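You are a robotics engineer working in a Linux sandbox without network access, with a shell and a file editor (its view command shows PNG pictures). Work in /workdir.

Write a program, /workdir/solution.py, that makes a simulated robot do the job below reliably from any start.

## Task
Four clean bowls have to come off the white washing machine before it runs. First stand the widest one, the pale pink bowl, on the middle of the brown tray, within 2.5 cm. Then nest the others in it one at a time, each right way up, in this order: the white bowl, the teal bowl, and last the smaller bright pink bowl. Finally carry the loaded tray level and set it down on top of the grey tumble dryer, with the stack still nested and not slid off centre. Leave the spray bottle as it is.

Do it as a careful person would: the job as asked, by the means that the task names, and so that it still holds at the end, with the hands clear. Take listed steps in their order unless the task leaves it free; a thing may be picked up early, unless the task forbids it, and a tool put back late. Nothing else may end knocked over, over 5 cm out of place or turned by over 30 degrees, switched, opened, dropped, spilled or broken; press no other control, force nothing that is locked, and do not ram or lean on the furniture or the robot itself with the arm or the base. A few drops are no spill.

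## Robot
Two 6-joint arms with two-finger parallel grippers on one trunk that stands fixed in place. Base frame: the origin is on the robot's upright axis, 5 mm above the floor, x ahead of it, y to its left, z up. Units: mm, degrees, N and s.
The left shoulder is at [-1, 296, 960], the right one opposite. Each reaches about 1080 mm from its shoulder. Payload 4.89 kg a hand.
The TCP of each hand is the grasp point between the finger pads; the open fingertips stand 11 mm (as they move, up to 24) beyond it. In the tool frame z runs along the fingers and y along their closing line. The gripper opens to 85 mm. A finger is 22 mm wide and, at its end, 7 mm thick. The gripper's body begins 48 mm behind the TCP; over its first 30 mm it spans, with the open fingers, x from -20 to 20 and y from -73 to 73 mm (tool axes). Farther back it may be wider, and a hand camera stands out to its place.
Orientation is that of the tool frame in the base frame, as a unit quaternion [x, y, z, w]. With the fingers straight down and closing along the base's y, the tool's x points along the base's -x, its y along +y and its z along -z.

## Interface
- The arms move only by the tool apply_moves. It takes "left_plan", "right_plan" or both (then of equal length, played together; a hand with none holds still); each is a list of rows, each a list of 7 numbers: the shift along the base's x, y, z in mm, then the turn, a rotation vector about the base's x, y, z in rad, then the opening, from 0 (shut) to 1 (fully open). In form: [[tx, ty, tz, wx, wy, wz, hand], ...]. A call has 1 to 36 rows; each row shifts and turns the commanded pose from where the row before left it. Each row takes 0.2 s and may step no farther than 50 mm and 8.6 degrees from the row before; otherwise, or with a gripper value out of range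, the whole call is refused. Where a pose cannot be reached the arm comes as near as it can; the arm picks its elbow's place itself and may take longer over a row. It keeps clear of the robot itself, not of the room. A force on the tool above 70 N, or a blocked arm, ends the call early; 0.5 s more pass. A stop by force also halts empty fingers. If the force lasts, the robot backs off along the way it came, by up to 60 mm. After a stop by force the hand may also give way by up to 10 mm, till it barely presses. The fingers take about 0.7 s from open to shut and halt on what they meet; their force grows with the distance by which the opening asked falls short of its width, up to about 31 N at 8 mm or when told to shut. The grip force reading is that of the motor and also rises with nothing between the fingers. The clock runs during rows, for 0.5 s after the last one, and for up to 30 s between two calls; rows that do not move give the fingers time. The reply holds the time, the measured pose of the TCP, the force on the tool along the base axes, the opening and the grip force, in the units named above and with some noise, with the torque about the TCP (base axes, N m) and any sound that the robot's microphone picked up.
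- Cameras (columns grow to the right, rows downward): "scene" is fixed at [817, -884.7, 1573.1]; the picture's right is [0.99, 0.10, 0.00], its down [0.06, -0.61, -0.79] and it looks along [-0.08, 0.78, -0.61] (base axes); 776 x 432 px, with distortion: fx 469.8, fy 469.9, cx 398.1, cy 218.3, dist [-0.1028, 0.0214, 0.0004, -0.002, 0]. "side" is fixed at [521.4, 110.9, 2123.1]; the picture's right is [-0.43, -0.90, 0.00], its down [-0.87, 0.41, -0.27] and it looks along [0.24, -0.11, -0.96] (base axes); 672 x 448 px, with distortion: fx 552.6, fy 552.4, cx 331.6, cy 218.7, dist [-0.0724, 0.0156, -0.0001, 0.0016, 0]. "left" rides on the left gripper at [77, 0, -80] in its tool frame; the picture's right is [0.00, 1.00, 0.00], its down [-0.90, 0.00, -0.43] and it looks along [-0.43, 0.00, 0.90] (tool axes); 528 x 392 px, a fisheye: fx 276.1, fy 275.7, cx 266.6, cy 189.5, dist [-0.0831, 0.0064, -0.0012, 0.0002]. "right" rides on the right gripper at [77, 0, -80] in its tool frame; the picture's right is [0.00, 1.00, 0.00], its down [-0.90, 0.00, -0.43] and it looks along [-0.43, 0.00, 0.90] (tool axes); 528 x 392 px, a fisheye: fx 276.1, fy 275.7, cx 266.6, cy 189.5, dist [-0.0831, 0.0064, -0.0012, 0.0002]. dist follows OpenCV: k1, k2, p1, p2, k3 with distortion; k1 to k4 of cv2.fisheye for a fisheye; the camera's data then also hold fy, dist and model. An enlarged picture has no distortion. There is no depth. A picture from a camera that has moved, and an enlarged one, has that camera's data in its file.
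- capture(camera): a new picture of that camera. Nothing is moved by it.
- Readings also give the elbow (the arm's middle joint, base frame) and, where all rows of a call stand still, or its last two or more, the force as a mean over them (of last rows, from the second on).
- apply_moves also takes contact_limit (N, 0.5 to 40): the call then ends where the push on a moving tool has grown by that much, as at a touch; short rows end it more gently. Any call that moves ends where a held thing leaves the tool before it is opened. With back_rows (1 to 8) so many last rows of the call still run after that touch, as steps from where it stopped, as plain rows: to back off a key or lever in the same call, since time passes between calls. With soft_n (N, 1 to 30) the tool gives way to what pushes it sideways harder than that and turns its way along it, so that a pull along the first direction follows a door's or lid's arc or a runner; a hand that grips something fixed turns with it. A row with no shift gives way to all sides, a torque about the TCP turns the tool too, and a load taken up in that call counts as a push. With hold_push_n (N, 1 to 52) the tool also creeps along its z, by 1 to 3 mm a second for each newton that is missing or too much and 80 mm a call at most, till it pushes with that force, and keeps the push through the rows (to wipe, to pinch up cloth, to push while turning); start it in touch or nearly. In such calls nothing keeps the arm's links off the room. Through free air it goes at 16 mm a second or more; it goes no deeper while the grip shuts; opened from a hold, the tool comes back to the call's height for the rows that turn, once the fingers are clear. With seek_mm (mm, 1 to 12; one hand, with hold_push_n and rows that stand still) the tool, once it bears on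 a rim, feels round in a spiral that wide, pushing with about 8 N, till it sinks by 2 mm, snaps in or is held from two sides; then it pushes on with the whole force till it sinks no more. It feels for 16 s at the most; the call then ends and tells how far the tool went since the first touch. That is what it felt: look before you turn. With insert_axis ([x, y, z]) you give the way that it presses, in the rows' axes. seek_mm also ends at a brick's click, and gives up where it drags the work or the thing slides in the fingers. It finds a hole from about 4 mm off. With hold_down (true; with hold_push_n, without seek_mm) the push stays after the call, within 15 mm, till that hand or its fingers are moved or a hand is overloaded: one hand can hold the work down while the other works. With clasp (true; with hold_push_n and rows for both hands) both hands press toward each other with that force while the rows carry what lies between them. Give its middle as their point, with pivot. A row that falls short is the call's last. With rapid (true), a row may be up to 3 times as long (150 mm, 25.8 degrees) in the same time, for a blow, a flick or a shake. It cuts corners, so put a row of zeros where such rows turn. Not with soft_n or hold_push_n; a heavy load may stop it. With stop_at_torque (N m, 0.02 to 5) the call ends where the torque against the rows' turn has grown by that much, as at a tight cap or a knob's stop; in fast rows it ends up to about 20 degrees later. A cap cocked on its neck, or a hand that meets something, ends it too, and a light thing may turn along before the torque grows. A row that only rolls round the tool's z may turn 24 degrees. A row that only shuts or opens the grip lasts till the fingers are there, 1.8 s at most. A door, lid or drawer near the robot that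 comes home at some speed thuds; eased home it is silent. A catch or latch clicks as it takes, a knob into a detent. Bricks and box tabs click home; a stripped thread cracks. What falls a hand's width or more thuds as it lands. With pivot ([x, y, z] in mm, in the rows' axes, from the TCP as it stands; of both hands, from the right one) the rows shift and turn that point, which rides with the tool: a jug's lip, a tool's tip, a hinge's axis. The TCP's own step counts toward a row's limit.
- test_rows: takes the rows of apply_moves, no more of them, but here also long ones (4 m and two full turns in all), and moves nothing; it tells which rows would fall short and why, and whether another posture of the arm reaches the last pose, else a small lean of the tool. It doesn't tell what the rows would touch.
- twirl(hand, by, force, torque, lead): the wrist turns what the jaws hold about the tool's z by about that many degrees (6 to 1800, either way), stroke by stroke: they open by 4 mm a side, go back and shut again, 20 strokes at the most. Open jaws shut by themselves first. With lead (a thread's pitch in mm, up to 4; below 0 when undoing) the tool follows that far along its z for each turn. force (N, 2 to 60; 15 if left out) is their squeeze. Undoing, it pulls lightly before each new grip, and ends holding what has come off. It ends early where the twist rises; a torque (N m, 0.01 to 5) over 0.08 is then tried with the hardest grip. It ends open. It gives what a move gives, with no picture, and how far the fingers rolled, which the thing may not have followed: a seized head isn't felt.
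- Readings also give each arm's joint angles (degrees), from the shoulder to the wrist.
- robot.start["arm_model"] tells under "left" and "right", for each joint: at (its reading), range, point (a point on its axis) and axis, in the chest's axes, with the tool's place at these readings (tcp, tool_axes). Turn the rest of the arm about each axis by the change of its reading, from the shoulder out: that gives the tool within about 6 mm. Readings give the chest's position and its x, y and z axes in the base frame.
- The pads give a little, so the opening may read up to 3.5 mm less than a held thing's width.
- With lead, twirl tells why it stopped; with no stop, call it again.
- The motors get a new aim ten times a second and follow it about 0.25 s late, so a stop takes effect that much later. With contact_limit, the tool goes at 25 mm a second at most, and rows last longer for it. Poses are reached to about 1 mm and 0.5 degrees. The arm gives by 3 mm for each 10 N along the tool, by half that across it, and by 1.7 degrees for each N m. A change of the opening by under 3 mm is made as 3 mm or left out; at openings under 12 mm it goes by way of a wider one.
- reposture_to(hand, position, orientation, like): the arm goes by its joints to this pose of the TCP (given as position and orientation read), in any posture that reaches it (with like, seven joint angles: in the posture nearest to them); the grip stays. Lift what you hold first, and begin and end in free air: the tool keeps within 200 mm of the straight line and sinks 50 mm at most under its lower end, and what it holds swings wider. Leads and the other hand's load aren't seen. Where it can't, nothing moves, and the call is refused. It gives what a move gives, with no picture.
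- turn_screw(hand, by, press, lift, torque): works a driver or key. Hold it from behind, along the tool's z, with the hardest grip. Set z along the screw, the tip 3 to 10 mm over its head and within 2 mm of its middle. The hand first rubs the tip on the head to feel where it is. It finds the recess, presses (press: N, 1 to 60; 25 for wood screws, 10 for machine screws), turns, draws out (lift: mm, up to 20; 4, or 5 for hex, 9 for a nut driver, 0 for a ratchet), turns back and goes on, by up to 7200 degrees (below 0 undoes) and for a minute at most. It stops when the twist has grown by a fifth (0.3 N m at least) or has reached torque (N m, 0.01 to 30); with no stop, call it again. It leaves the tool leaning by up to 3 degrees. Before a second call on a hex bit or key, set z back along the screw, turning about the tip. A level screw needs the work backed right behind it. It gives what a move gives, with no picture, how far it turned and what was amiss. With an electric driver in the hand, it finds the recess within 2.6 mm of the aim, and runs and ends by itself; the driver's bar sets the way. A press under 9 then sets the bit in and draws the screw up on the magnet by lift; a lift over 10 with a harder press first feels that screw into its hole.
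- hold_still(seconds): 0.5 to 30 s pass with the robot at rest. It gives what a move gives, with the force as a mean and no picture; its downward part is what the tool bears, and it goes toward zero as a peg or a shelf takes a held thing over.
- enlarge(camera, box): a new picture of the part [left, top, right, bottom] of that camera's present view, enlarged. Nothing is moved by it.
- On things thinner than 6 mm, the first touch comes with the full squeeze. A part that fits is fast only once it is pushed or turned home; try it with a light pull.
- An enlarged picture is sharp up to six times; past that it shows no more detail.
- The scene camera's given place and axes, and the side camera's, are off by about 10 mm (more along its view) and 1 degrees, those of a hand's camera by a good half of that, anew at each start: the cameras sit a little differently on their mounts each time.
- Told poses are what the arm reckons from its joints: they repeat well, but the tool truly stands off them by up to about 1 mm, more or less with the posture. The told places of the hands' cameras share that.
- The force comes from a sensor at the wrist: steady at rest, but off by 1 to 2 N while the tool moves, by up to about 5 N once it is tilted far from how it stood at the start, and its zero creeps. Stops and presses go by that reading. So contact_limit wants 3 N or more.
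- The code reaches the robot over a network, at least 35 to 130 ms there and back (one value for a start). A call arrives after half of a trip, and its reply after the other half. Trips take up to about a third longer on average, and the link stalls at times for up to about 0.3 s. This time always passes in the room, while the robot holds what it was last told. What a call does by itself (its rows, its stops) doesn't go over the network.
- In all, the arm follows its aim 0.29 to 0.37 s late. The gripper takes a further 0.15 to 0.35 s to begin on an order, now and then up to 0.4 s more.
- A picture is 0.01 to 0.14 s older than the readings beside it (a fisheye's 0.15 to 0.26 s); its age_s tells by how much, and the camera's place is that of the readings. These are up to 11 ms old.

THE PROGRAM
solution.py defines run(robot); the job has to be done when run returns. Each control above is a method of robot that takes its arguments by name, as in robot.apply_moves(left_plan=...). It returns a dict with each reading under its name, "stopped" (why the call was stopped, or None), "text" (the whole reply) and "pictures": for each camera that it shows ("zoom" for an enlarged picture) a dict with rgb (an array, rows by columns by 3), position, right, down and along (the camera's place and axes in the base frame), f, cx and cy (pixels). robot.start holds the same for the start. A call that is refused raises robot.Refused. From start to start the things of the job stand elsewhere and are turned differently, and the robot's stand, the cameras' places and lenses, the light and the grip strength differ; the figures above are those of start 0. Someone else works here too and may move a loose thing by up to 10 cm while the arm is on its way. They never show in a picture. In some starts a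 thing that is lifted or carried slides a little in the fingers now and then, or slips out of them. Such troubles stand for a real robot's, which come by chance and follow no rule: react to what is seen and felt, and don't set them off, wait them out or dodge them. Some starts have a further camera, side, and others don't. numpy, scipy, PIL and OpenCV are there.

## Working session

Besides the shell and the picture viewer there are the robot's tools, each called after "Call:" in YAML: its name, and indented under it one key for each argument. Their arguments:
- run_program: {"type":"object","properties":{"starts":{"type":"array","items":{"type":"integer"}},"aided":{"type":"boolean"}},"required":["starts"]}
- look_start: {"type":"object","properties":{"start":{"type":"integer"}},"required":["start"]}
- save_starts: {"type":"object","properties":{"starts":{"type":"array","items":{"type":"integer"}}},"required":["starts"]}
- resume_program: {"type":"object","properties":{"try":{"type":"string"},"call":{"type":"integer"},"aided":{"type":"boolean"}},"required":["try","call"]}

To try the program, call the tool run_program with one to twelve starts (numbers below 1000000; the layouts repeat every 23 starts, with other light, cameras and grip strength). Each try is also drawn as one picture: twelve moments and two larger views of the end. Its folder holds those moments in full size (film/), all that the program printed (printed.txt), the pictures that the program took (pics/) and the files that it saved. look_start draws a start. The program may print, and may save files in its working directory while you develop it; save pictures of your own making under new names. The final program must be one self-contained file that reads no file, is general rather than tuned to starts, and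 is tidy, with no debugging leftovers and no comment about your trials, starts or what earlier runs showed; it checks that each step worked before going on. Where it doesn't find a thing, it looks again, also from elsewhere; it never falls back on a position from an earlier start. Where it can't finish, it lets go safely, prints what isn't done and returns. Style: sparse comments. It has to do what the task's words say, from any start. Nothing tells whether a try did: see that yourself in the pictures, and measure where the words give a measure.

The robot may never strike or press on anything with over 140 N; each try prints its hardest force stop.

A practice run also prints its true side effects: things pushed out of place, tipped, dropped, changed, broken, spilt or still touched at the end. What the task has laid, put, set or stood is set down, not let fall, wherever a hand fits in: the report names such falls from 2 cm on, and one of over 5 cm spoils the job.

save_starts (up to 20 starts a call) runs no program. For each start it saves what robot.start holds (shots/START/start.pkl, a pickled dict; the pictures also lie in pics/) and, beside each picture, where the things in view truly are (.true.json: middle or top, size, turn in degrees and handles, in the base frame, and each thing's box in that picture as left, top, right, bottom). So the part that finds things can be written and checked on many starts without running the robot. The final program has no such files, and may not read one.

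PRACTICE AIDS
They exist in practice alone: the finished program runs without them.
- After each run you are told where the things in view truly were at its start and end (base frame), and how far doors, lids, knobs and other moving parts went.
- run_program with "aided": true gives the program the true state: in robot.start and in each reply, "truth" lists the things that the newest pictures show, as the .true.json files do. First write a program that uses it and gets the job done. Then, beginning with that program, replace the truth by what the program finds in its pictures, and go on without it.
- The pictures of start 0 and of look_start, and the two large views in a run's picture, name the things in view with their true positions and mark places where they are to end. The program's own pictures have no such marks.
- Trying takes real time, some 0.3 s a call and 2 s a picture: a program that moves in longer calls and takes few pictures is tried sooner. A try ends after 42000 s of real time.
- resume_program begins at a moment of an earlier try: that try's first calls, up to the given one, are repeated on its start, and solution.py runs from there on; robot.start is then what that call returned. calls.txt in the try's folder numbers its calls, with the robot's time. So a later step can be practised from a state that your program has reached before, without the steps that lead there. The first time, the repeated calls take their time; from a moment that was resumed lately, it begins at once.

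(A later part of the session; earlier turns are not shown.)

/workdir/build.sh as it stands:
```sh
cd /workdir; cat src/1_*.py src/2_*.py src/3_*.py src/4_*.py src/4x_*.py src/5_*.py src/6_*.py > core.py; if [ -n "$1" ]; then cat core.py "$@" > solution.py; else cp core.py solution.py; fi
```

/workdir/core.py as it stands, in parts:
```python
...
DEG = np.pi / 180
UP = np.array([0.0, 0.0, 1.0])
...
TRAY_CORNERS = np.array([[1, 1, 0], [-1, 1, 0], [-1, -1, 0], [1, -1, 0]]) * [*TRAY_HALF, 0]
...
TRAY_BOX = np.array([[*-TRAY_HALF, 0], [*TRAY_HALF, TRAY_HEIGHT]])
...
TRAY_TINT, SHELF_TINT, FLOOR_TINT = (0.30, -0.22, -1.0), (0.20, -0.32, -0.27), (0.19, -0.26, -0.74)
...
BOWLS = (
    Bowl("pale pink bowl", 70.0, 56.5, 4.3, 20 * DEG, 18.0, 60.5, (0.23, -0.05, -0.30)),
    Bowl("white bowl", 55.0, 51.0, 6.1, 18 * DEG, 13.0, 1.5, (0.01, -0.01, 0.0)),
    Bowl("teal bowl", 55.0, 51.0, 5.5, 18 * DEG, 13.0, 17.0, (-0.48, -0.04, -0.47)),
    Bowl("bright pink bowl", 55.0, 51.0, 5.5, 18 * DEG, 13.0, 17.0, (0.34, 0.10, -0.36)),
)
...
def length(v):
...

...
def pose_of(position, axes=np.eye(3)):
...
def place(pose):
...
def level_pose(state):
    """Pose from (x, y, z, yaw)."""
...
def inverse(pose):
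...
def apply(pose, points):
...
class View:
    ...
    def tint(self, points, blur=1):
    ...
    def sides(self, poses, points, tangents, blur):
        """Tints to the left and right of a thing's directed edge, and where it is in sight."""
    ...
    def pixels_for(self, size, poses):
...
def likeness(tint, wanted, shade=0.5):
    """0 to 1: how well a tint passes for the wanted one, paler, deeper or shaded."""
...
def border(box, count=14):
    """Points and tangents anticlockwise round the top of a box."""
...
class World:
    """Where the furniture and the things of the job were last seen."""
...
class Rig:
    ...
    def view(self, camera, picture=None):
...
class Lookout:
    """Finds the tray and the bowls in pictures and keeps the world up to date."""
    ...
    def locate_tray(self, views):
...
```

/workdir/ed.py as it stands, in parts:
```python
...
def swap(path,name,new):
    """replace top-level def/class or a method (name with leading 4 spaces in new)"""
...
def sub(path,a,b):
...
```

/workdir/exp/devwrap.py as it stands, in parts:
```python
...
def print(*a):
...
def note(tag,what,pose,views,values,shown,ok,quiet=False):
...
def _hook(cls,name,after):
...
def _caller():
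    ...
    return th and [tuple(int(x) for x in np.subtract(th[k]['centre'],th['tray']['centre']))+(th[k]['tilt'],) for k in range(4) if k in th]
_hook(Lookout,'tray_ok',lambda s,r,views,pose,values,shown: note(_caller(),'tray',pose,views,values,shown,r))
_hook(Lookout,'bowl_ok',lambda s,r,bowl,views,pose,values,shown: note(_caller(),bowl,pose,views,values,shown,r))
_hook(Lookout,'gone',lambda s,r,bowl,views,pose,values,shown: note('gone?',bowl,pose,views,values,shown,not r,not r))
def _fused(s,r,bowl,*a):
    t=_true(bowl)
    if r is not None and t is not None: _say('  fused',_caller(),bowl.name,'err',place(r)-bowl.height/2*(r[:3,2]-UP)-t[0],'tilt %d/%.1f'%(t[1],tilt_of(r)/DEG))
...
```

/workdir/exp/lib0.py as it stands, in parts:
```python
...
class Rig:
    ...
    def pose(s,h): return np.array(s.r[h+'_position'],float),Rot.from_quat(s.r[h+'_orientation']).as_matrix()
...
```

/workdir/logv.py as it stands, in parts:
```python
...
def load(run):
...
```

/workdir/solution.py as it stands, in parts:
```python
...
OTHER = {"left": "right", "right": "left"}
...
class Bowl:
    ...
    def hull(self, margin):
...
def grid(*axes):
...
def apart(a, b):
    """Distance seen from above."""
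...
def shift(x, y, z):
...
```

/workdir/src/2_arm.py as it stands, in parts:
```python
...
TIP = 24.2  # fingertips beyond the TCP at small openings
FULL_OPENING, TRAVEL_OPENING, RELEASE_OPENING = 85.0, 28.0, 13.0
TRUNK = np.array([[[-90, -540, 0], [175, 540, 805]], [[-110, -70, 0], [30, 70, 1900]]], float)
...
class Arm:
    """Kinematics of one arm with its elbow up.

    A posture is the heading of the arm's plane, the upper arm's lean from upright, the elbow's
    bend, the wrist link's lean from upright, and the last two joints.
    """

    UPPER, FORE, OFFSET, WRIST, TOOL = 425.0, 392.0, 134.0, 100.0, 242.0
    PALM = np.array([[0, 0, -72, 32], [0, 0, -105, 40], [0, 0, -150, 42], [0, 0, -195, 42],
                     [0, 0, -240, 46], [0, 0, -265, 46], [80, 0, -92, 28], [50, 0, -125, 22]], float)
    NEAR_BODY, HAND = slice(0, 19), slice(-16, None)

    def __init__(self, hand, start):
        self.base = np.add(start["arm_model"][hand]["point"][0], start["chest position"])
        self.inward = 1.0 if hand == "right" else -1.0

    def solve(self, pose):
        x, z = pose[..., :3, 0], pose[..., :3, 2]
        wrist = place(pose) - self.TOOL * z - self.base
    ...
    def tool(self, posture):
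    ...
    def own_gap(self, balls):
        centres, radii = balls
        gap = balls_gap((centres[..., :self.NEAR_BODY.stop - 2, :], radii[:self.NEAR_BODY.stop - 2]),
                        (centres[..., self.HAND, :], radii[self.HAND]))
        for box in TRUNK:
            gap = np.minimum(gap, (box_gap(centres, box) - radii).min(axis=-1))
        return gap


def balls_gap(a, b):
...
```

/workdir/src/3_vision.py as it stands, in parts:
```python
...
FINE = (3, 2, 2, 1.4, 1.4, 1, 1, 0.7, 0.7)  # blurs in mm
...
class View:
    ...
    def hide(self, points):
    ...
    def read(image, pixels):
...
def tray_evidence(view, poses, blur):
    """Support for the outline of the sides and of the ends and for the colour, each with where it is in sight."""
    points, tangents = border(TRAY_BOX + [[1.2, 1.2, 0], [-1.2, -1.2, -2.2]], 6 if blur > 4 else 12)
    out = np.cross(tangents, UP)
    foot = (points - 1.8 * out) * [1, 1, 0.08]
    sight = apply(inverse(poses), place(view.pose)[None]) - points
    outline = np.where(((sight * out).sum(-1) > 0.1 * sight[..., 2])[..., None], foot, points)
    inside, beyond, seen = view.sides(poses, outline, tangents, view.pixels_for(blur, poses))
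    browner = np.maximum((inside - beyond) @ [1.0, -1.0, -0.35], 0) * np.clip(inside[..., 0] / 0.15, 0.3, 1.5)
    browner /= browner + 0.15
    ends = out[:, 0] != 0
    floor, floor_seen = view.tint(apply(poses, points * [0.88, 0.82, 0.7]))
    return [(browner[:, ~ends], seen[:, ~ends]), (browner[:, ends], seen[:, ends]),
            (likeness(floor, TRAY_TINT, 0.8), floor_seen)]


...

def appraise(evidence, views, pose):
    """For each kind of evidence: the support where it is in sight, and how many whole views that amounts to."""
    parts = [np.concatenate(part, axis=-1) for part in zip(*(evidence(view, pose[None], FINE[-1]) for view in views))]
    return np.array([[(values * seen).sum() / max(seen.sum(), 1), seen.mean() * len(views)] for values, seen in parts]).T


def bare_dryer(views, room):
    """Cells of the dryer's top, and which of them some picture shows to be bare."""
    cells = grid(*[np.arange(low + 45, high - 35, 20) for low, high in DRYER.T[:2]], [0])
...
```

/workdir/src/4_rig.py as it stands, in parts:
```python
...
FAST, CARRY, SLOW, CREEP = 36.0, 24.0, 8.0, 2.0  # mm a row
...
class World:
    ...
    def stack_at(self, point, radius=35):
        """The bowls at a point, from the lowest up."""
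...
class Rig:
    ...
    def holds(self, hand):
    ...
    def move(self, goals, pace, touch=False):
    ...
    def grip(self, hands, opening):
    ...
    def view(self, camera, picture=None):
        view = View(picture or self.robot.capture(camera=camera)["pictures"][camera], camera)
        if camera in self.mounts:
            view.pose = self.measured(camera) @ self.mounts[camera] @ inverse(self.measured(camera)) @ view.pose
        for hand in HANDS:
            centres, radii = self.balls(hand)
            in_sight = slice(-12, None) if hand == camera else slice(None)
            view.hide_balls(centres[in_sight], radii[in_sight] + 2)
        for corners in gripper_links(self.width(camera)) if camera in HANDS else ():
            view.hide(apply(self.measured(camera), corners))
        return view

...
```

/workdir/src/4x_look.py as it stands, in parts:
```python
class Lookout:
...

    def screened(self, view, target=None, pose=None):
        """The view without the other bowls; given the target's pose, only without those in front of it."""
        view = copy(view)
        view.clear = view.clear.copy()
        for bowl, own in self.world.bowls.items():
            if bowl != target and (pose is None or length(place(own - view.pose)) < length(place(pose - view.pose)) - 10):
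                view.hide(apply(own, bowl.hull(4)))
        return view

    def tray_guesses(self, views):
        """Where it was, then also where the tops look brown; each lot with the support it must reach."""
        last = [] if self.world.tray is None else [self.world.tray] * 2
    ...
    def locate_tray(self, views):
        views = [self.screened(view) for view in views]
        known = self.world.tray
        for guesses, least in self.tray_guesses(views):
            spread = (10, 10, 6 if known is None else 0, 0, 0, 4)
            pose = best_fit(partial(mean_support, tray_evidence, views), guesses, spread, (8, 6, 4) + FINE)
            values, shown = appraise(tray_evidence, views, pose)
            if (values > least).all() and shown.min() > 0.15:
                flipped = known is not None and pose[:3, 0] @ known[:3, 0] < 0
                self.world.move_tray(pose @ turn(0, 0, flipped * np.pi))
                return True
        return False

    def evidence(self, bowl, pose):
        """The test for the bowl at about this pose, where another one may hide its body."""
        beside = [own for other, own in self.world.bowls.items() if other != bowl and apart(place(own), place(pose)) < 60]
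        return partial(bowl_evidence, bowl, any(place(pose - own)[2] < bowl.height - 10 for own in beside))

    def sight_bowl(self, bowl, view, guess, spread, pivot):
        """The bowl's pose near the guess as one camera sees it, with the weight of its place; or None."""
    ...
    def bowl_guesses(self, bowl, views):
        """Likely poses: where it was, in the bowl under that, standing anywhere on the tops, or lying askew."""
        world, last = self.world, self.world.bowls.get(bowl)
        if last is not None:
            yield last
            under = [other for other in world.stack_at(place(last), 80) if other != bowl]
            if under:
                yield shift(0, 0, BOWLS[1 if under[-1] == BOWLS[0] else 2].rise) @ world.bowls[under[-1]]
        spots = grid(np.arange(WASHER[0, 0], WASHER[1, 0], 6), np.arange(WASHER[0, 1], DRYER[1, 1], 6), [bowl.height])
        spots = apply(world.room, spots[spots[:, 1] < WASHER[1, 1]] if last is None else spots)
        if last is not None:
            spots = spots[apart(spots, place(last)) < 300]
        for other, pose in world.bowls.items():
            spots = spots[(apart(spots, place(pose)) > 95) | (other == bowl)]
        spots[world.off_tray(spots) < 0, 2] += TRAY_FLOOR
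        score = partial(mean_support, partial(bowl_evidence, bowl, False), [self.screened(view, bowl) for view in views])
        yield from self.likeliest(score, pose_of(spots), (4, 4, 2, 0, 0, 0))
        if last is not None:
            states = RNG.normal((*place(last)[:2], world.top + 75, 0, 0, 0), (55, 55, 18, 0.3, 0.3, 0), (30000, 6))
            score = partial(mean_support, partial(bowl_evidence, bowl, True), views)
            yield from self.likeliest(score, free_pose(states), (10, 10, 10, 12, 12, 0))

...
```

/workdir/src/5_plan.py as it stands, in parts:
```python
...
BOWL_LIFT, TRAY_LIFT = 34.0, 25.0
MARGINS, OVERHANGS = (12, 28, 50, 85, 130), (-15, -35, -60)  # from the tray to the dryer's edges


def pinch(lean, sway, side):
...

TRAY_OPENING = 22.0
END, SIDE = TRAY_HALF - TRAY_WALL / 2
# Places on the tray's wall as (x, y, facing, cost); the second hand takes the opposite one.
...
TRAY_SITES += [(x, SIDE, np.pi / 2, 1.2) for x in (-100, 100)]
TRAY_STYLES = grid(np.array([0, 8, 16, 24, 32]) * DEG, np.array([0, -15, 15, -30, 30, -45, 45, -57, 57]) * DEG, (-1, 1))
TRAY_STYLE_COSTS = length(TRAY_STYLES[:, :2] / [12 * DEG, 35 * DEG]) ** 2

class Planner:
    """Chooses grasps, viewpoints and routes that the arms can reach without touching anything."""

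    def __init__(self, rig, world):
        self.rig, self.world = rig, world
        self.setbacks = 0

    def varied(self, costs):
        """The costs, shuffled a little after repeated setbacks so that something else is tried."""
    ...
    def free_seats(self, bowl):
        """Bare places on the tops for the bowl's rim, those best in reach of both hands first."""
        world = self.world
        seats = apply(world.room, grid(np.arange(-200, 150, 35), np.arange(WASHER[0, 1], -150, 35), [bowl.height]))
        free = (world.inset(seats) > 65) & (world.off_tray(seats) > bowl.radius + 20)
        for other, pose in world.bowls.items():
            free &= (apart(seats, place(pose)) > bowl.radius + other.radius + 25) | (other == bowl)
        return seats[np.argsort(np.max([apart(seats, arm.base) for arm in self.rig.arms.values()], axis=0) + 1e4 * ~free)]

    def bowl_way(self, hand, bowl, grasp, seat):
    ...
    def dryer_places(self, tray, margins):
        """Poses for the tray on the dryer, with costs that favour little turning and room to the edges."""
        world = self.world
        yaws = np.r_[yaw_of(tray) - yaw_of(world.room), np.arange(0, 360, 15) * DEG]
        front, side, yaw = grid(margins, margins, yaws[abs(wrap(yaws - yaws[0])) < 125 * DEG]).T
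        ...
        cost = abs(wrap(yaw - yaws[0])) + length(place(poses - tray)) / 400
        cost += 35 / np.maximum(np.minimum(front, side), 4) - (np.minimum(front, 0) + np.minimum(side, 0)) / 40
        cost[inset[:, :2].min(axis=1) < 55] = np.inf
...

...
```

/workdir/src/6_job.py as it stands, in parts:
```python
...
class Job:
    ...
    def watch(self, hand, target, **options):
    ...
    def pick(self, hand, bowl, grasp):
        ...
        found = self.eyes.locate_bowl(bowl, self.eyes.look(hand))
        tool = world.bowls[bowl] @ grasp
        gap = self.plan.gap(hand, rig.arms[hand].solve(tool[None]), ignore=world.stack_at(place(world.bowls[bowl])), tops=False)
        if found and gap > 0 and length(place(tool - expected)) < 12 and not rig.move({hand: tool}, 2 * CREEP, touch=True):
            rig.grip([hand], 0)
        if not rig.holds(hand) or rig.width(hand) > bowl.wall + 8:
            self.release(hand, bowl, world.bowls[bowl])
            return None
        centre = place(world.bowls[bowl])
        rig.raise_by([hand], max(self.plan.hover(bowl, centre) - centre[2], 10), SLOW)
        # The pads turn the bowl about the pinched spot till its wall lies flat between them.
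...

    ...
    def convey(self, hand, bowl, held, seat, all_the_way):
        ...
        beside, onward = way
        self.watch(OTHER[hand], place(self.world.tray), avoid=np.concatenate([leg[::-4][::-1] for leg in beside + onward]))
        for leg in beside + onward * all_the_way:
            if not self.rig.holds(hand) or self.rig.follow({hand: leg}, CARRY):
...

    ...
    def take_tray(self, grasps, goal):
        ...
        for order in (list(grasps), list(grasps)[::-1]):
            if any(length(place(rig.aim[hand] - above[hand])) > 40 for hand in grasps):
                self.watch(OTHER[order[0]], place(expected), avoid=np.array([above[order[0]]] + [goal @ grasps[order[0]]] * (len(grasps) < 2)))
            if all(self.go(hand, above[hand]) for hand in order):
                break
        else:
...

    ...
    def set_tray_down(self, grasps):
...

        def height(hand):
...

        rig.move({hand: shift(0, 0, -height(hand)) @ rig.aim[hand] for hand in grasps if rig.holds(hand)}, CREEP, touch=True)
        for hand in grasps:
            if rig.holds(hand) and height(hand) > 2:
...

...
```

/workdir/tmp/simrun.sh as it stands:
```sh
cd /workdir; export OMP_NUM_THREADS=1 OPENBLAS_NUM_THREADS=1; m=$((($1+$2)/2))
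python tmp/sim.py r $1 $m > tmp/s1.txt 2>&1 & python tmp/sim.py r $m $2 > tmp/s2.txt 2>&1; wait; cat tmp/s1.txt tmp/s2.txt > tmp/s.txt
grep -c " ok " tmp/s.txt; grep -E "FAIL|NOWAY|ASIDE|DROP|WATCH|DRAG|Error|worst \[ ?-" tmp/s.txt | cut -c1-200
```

View /workdir/tmp/v.png

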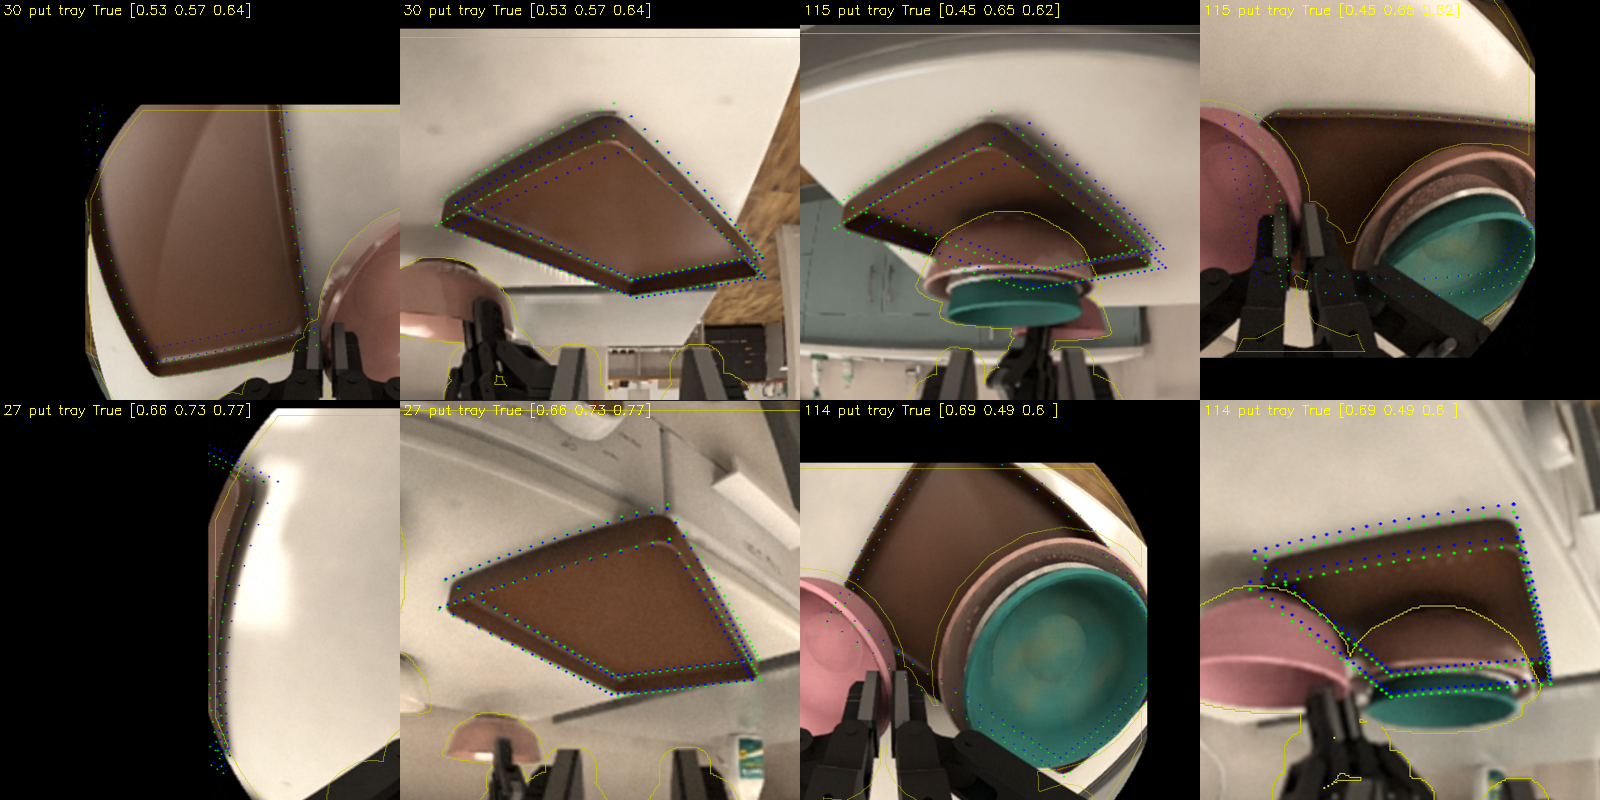

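```bash
cd /workdir && cat > tmp/traytest5.py <<'EOF'
import sys,glob,numpy as np
sys.path.insert(0,'.')
import core as C, logv
from core import *
part=int(sys.argv[1])
def make(f):
    def ev(view, poses, blur):
        points, tangents = border(TRAY_BOX + [[1.2, 1.2, 0], [-1.2, -1.2, -2.2]], 6 if blur > 4 else 12)
        out = np.cross(tangents, UP)
        foot = (points - 1.8 * out) * [1, 1, 0.08]
        sight = apply(inverse(poses), place(view.pose)[None]) - points
        outline = np.where(((sight * out).sum(-1) > 0.1 * sight[..., 2])[..., None], foot, points)
        inside, beyond, seen = view.sides(poses, outline, tangents, view.pixels_for(blur, poses))
        browner = np.maximum((inside - beyond) @ [1.0, -1.0, -0.35], 0)*f(inside[...,0])
        browner /= browner + 0.15
        ends = out[:, 0] != 0
        floor, floor_seen = view.tint(apply(poses, points * [0.88, 0.82, 0.7]))
        return [(browner[:, ~ends], seen[:, ~ends]), (browner[:, ends], seen[:, ends]),
                (likeness(floor, TRAY_TINT, 0.8), floor_seen)]
    return ev
VAR={'old':lambda r:1,'new':lambda r:np.clip(r/0.15,0.3,1.5),'mid':lambda r:np.clip(r/0.1,0.3,1)}
rng=np.random.default_rng(1); res={}
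for f in sorted(glob.glob('runs/01[678]*/log.pkl')+glob.glob('runs/023*/log.pkl'))[part::2]:
    log,V,_=logv.load(f); seen=set(); masks={}
    for e in log:
        for k in e['views']: masks[k['id']]=masks.get(k['id'],0)|k['clear']
    for e in log:
        if e['what']!='tray' or e['n'] in seen or e['tag']=='survey': continue
        seen.add(e['n'])
        if e['tag']!='take_tray' and rng.random()>(0.6 if e['n']<45 else 0.2): continue
        views=[V({**k,'clear':masks[k['id']]}) for k in e['views']]; row=[]
        th=e['truth']; r=th['room']; dz=rng.uniform(-2.5,1.5); z=e['true'][2,3]+dz
        true=e['true'].copy(); true[2,3]=z
        for name,fn in VAR.items():
            C.tray_evidence=make(fn); C.RNG=np.random.default_rng(0)
            w=World(level_pose([*r['top'][:2],z,(r['yaw']+90)*DEG])); w.tray=true
            for i,b in enumerate(BOWLS): w.bowls[b]=pose_of(np.add(th[i]['centre'],[0,0,b.height/2]))
            ok=Lookout(None,w).locate_tray(views); err=length(apply(w.tray,TRAY_CORNERS)-apply(true,TRAY_CORNERS)).max()
            res.setdefault(name,[]).append((ok,err)); row.append((ok,err))
        if any(not ok or err>7 for ok,err in row): print(f[5:-8],e['n'],e['tag'],'%.1f'%dz,' | '.join('%d %.1f'%x for x in row),flush=True)
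for cap,r in res.items():
    r=np.array(r); print(cap,len(r),'ok %.3f'%r[:,0].mean(),np.percentile(r[r[:,0]>0,1],[50,90,99,100]))
EOF
export OMP_NUM_THREADS=1 OPENBLAS_NUM_THREADS=1; (python tmp/traytest5.py 0 > tmp/t0.txt 2>&1 & python tmp/traytest5.py 1 > tmp/t1.txt 2>&1; wait); cat tmp/t0.txt tmp/t1.txt | cut -c1-170; grep -h "room err" runs/01[8]*/dev.txt runs/023*/dev.txt | cut -c1-60
```

```text
017_start19 25 pick -0.7 1 9.7 | 1 4.4 | 1 9.7
017_start19 32 put -0.6 1 9.1 | 1 7.8 | 1 4.0
018_start111 25 pick -0.7 1 7.7 | 1 7.1 | 1 7.7
023_start281 31 put -1.4 1 7.2 | 1 31.6 | 1 7.4
023_start281 36 put -1.3 1 8.0 | 1 7.9 | 1 8.0
023_start42 25 pick -1.0 1 7.6 | 1 6.6 | 1 7.5
023_start42 167 take_tray -2.3 1 7.9 | 1 3.0 | 0 0.0
023_start42 178 take_tray 1.1 1 13.1 | 1 2.6 | 1 5.4
023_start42 194 take_tray 0.4 1 11.0 | 1 1.3 | 1 1.3
old 137 ok 1.000 [ 2.03  4.34 10.57 13.11]
new 137 ok 1.000 [ 2.07  4.29  7.87 31.56]
mid 137 ok 0.993 [1.94 4.   7.91 9.69]
016_start19 21 pick 0.1 1 10.9 | 1 4.2 | 1 4.5
old 142 ok 1.000 [ 2.2   3.96  5.84 10.93]
new 142 ok 1.000 [2.11 3.82 5.73 6.08]
mid 142 ok 1.000 [2.08 3.9  5.5  6.  ]
[18] room err [-2.4 -0.4 -1. ] -0.7 clutter 28
[19] room err [-1.9 -0.3 -0.8] 0.2 clutter 18
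[19] room err [-0. -1. -1.] -0.4 clutter 57
[19] room err [-0.6 -1.9 -0.4] 0.3 clutter 38
[19] room err [-0.1 -0.6 -2.5] 0.3 clutter 27
[19] room err [-0.1  0.6 -0.4] -0.0 clutter 24
[19] room err [ 1.1 -0.8 -0. ] -0.5 clutter 54
[19] room err [-1.6  0.1 -0.8] 0.4 clutter 34
[19] room err [ 1.1 -0.5 -0.2] 0.0 clutter 52
[18] room err [-3.5  2.  -2.4] 0.0 clutter 49
[19] room err [-1.2 -0.3  0.4] -0.6 clutter 46
[18] room err [-1.  -0.5 -0.4] 0.6 clutter 26
[19] room err [-0.6 -1.2 -1.9] -0.3 clutter 57
[19] room err [-0.4 -2.3 -1.6] 0.3 clutter 76
[19] room err [ 1.9 -3.2  3.4] -0.8 clutter 46
[19] room err [10.5 -0.4 -0.8] -0.3 clutter 27
[20] room err [ 2.   2.4 -0.9] -0.0 clutter 53
[20] room err [ 1.6  0.4 -0.5] -0.3 clutter 31
```

```bash
cd /workdir && python - <<'EOF'
from ed import *
sub('src/3_vision.py',"np.clip(inside[..., 0] / 0.15, 0.3, 1.5)","np.clip(inside[..., 0] / 0.1, 0.3, 1)")
swap('src/3_vision.py','appraise','''
def appraise(evidence, views, pose):
    """For each kind of evidence: the support where it is in sight, and how many whole views that amounts to."""
    kinds = zip(*(evidence(view, pose[None], FINE[-1]) for view in views))
    kinds = [np.concatenate(kind, axis=-1) for kind in kinds]
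    return np.array([[(values * seen).sum() / max(seen.sum(), 1) for values, seen in kinds],
                     [seen.mean() * len(views) for _, seen in kinds]])
''')
sub('src/2_arm.py',"NEAR_BODY, HAND = slice(0, 19), slice(-16, None)","LIMBS, HAND, FINGERS = slice(0, 17), slice(-16, None), slice(-12, None)  # among the balls")
sub('src/2_arm.py',"""        gap = balls_gap((centres[..., :self.NEAR_BODY.stop - 2, :], radii[:self.NEAR_BODY.stop - 2]),
                        (centres[..., self.HAND, :], radii[self.HAND]))
""","""        gap = balls_gap(*((centres[..., part, :], radii[part]) for part in (self.LIMBS, self.HAND)))
""")
sub('src/4_rig.py',"in_sight = slice(-12, None) if","in_sight = Arm.FINGERS if")
swap('src/4x_look.py','screened','''
    def screened(self, view, target=None, pose=None):
        """The view without the other bowls; given the target's pose, only without those in front of it."""
        view = copy(view)
        view.clear = view.clear.copy()
        depth = np.inf if pose is None else length(place(pose - view.pose)) - 10
        for bowl, own in self.world.bowls.items():
            if bowl != target and length(place(own - view.pose)) < depth:
                view.hide(apply(own, bowl.hull(4)))
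        return view
''')
swap('src/4x_look.py','evidence','''
    def evidence(self, bowl, pose):
        """The test for the bowl at about this pose, where another one may hide its body."""
        beside = [self.world.bowls[other] for other in self.world.stack_at(place(pose), 60) if other != bowl]
        return partial(bowl_evidence, bowl, any(place(pose - own)[2] < bowl.height - 10 for own in beside))
''')
sub('src/4x_look.py',"""        score = partial(mean_support, partial(bowl_evidence, bowl, False), [self.screened(view, bowl) for view in views])
""","""        clear = [self.screened(view, bowl) for view in views]
        score = partial(mean_support, partial(bowl_evidence, bowl, False), clear)
""")
sub('src/5_plan.py',"""        return seats[np.argsort(np.max([apart(seats, arm.base) for arm in self.rig.arms.values()], axis=0) + 1e4 * ~free)]
""","""        reach = np.max([apart(seats, arm.base) for arm in self.rig.arms.values()], axis=0)
        return seats[np.lexsort((reach, ~free))]
""")
s=open('src/5_plan.py').read()
a=s.index('TRAY_OPENING = 22.0'); b=s.index('class Planner')
block=s[a:b].rstrip('\n').replace('TRAY_OPENING = 22.0\n','')
s=s[:a]+s[b:]
s=s.replace("# from the tray to the dryer's edges\n","# from the tray to the dryer's edges\n\n"+block+"\n")
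s=s.replace("""TRAY_STYLES = grid(np.array([0, 8, 16, 24, 32]) * DEG, np.array([0, -15, 15, -30, 30, -45, 45, -57, 57]) * DEG, (-1, 1))""","""TRAY_STYLES = grid(np.radians([0, 8, 16, 24, 32]), np.radians([0, -15, 15, -30, 30, -45, 45, -57, 57]), (-1, 1))""")
open('src/5_plan.py','w').write(s)
sub('src/2_arm.py',"FULL_OPENING, TRAVEL_OPENING, RELEASE_OPENING = 85.0, 28.0, 13.0","FULL_OPENING, TRAVEL_OPENING, TRAY_OPENING, RELEASE_OPENING = 85.0, 28.0, 22.0, 13.0")
sub('src/6_job.py',"""        tool = world.bowls[bowl] @ grasp
        gap = self.plan.gap(hand, rig.arms[hand].solve(tool[None]), ignore=world.stack_at(place(world.bowls[bowl])), tops=False)
        if found and gap > 0 and length(place(tool - expected)) < 12 and not rig.move({hand: tool}, 2 * CREEP, touch=True):
            rig.grip([hand], 0)
""","""        tool, centre = world.bowls[bowl] @ grasp, place(world.bowls[bowl])
        gap = self.plan.gap(hand, rig.arms[hand].solve(tool[None]), ignore=world.stack_at(centre), tops=False)
        as_planned = found and gap > 0 and length(place(tool - expected)) < 12
        if as_planned and not rig.move({hand: tool}, 2 * CREEP, touch=True):
            rig.grip([hand], 0)
""")
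sub('src/6_job.py',"""        centre = place(world.bowls[bowl])
        rig.raise_by""","""        rig.raise_by""")
sub('src/6_job.py',"""        self.watch(OTHER[hand], place(self.world.tray), avoid=np.concatenate([leg[::-4][::-1] for leg in beside + onward]))
""","""        swept = np.concatenate([leg[::-4][::-1] for leg in beside + onward])
        self.watch(OTHER[hand], place(self.world.tray), avoid=swept)
""")
sub('src/6_job.py',"""            if any(length(place(rig.aim[hand] - above[hand])) > 40 for hand in grasps):
                self.watch(OTHER[order[0]], place(expected), avoid=np.array([above[order[0]]] + [goal @ grasps[order[0]]] * (len(grasps) < 2)))
""","""            first = order[0]
            needed = [above[first]] if OTHER[first] in grasps else [above[first], goal @ grasps[first]]
            if any(length(place(rig.aim[hand] - above[hand])) > 40 for hand in grasps):
                self.watch(OTHER[first], place(expected), avoid=np.array(needed))
""")
sub('src/6_job.py',"""        rig.move({hand: shift(0, 0, -height(hand)) @ rig.aim[hand] for hand in grasps if rig.holds(hand)}, CREEP, touch=True)
""","""        landed = {hand: shift(0, 0, -height(hand)) @ rig.aim[hand] for hand in grasps if rig.holds(hand)}
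        rig.move(landed, CREEP, touch=True)
""")
EOF
sh build.sh; awk 'length > 120 {print FILENAME": "FNR": "length}' solution.py; export OMP_NUM_THREADS=1 OPENBLAS_NUM_THREADS=1; (python tmp/sim.py 19 42 65 111 51 176 > tmp/s1.txt 2>&1 & python tmp/sim.py 266 289 38 107 61 84 > tmp/s2.txt 2>&1; wait); cat tmp/s1.txt tmp/s2.txt | cut -c1-200
```

```text
19 ok S19/L19 n 76 rows 713 worst [29. 10.  2.] margin 12 0/15@79 24/50@-77 m12 8s
42 ok S42/L19 n 76 rows 713 worst [29. 10.  2.] margin 12 0/15@79 24/50@-77 m12 8s
65 ok S65/L19 n 75 rows 707 worst [29. 10.  2.] margin 12 0/15@79 24/50@-77 m12 7s
Traceback (most recent call last):
  File "/workdir/tmp/sim.py", line 108, in <module>
    for s in (range(int(sys.argv[2]),int(sys.argv[3])) if sys.argv[1]=='r' else map(int,sys.argv[1:])): one(s)
                                                                                                        ~~~^^^
  File "/workdir/tmp/sim.py", line 103, in one
    C.RNG=np.random.default_rng(0); r,j=setup(seed); t=time.time(); res='ok'
                                        ~~~~~^^^^^^
  File "/workdir/tmp/sim.py", line 77, in setup
    r=Robot(seed); j=Job(r); w=j.world; e=j.eyes
  File "/workdir/tmp/sim.py", line 13, in __init__
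    s.rng=np.random.default_rng(seed); st,th=load(shot(seed)); o,a=room_of(th); s.start=st
                                             ~~~~^^^^^^^^^^^^
  File "/workdir/dev.py", line 3, in load
    st=pickle.load(open(f'shots/{s}/start.pkl','rb')); th={}
                   ~~~~^^^^^^^^^^^^^^^^^^^^^^^^^^^^^
FileNotFoundError: [Errno 2] No such file or directory: 'shots/111/start.pkl'
266 ok S266/L13 n 78 rows 740 worst [48. 10. 11.] margin 12 0/0@50 24/40@-50 m12 5s
289 ok S289/L13 n 79 rows 743 worst [49. 10.  6.] margin 12 0/0@50 24/40@-50 m12 5s
38 ok S38/L15 n 77 rows 740 worst [39.  7. 11.] margin 12 0/0@78 8/44@-78 m12 7s
Traceback (most recent call last):
  File "/workdir/tmp/sim.py", line 108, in <module>
    for s in (range(int(sys.argv[2]),int(sys.argv[3])) if sys.argv[1]=='r' else map(int,sys.argv[1:])): one(s)
                                                                                                        ~~~^^^
  File "/workdir/tmp/sim.py", line 103, in one
    C.RNG=np.random.default_rng(0); r,j=setup(seed); t=time.time(); res='ok'
                                        ~~~~~^^^^^^
  File "/workdir/tmp/sim.py", line 77, in setup
    r=Robot(seed); j=Job(r); w=j.world; e=j.eyes
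  File "/workdir/tmp/sim.py", line 13, in __init__
    s.rng=np.random.default_rng(seed); st,th=load(shot(seed)); o,a=room_of(th); s.start=st
                                             ~~~~^^^^^^^^^^^^
  File "/workdir/dev.py", line 3, in load
    st=pickle.load(open(f'shots/{s}/start.pkl','rb')); th={}
                   ~~~~^^^^^^^^^^^^^^^^^^^^^^^^^^^^^
FileNotFoundError: [Errno 2] No such file or directory: 'shots/107/start.pkl'
```

```bash
cd /workdir && sed -i 's/np.maximum(np.minimum(front, side), 4)/np.maximum(np.minimum(front, side), 3)/' src/5_plan.py && ls shots/0/pics shots/0 && cat shots/0/pics/*scene*.true.json | tr -d ' \n' | cut -c1-2000; echo
```

```text
shots/0:
mounts.pkl
pics
start.pkl

shots/0/pics:
000_left.json
000_left.png
000_left.true.json
000_right.json
000_right.png
000_right.true.json
000_scene.json
000_scene.png
000_scene.true.json
000_side.json
000_side.png
000_side.true.json
{"time_s":0.0,"things":[{"name":"manicurebowl","centre":[947.0,-95.0,873.0],"size":[140.0,136.0,56.0],"yaw":-99.0,"tilt":0,"foot_top_z":[845.0,902.0],"box":[462,224,525,273]},{"name":"stonetray","centre":[784.0,-62.0,856.0],"size":[260.0,160.0,22.0],"yaw":-95.0,"tilt":0,"foot_top_z":[845.0,867.0],"box":[376,206,459,291]},{"name":"rinsebowl","centre":[1051.0,-322.0,871.0],"size":[110.0,107.0,51.0],"yaw":88.0,"tilt":0,"foot_top_z":[845.0,896.0],"box":[527,306,587,361]},{"name":"mixingbowl","centre":[699.0,-349.0,871.0],"size":[110.0,107.0,51.0],"yaw":-155.0,"tilt":0,"foot_top_z":[845.0,896.0],"box":[337,306,396,359]},{"name":"mixingbowl","centre":[854.0,-406.0,871.0],"size":[110.0,107.0,51.0],"yaw":175.0,"tilt":0,"foot_top_z":[845.0,896.0],"box":[418,335,482,394]},{"name":"tumbledryertop","top":[981.0,406.0,845.0],"size":[580.0,550.0],"yaw":-95.0},{"name":"laundryliquidbottle","centre":[981.0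,-482.0,1389.0],"size":[65.0,65.0,188.0],"yaw":-95.0,"tilt":0,"foot_top_z":[1295.0,1483.0],"box":[562,33,666,220]}]}
```

```bash
cd /workdir && python - <<'EOF'
s=open('exp/devwrap.py').read()
a=s.index("_hook(Lookout,'tray_ok'"); b=s.index("def _fused")
s=s[:a]+'''_appraise=appraise
def appraise(evidence,views,pose):
    r=values,shown=_appraise(evidence,views,pose); f=_sys._getframe(1); who=f.f_code.co_name; L=f.f_locals
    if who=='locate_tray':
        ok=bool((values>L['least']).all() and shown.min()>0.15)
        if ok or not np.isscalar(L['least']): note(_caller(),'tray',pose,views,values,shown,ok)
    elif who=='sight_bowl' and 'pose' in L: note(_caller(),L['bowl'],pose,views,values,shown,not(values[:3].mean()<0.3 or values[3]<0.45 or shown[1]<0.45))
    elif who=='review':
        ok=not(shown[1]>0.7 and values[:3].mean()<0.25); note('gone?',L['bowl'],pose,views,values,shown,ok,ok)
    return r
'''+s[b:]
open('exp/devwrap.py','w').write(s)
EOF
sh build.sh; sh tmp/simrun.sh 1000 1040; python -c "import solution"; tail -c 300 solution.py; grep -n -B3 "^# ------" solution.py | grep -v "^[0-9]*-$" | head -30
```

```text
40
   self.rig.raise_by(hands, -150, CREEP, touch=True)
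            self.leave_tray(hands)


def run(robot):
    job = Job(robot)
    try:
        job.work()
    except (Unfinished, robot.Refused) as trouble:
        print(f"Not done: {job.step}, and what follows it ({trouble}).")
        job.let_go()
82-    """The job cannot be carried on."""
85:# ---------------------------------------------------------------- geometry
--
225-    return None
228:# ---------------------------------------------------------------- arm model
--
332-    return (distance - a[1][:, None] - b[1]).min(axis=(-1, -2))
335:# ---------------------------------------------------------------- vision
--
595-    return cells, bare
598:# ---------------------------------------------------------------- robot and surroundings
--
950-                    self.locate_bowl(bowl, views)
953:# ---------------------------------------------------------------- planning
--
1242-        return carry(tray) or self.tray_slide(tray, filter(carry, goals))
1245:# ---------------------------------------------------------------- the job
```

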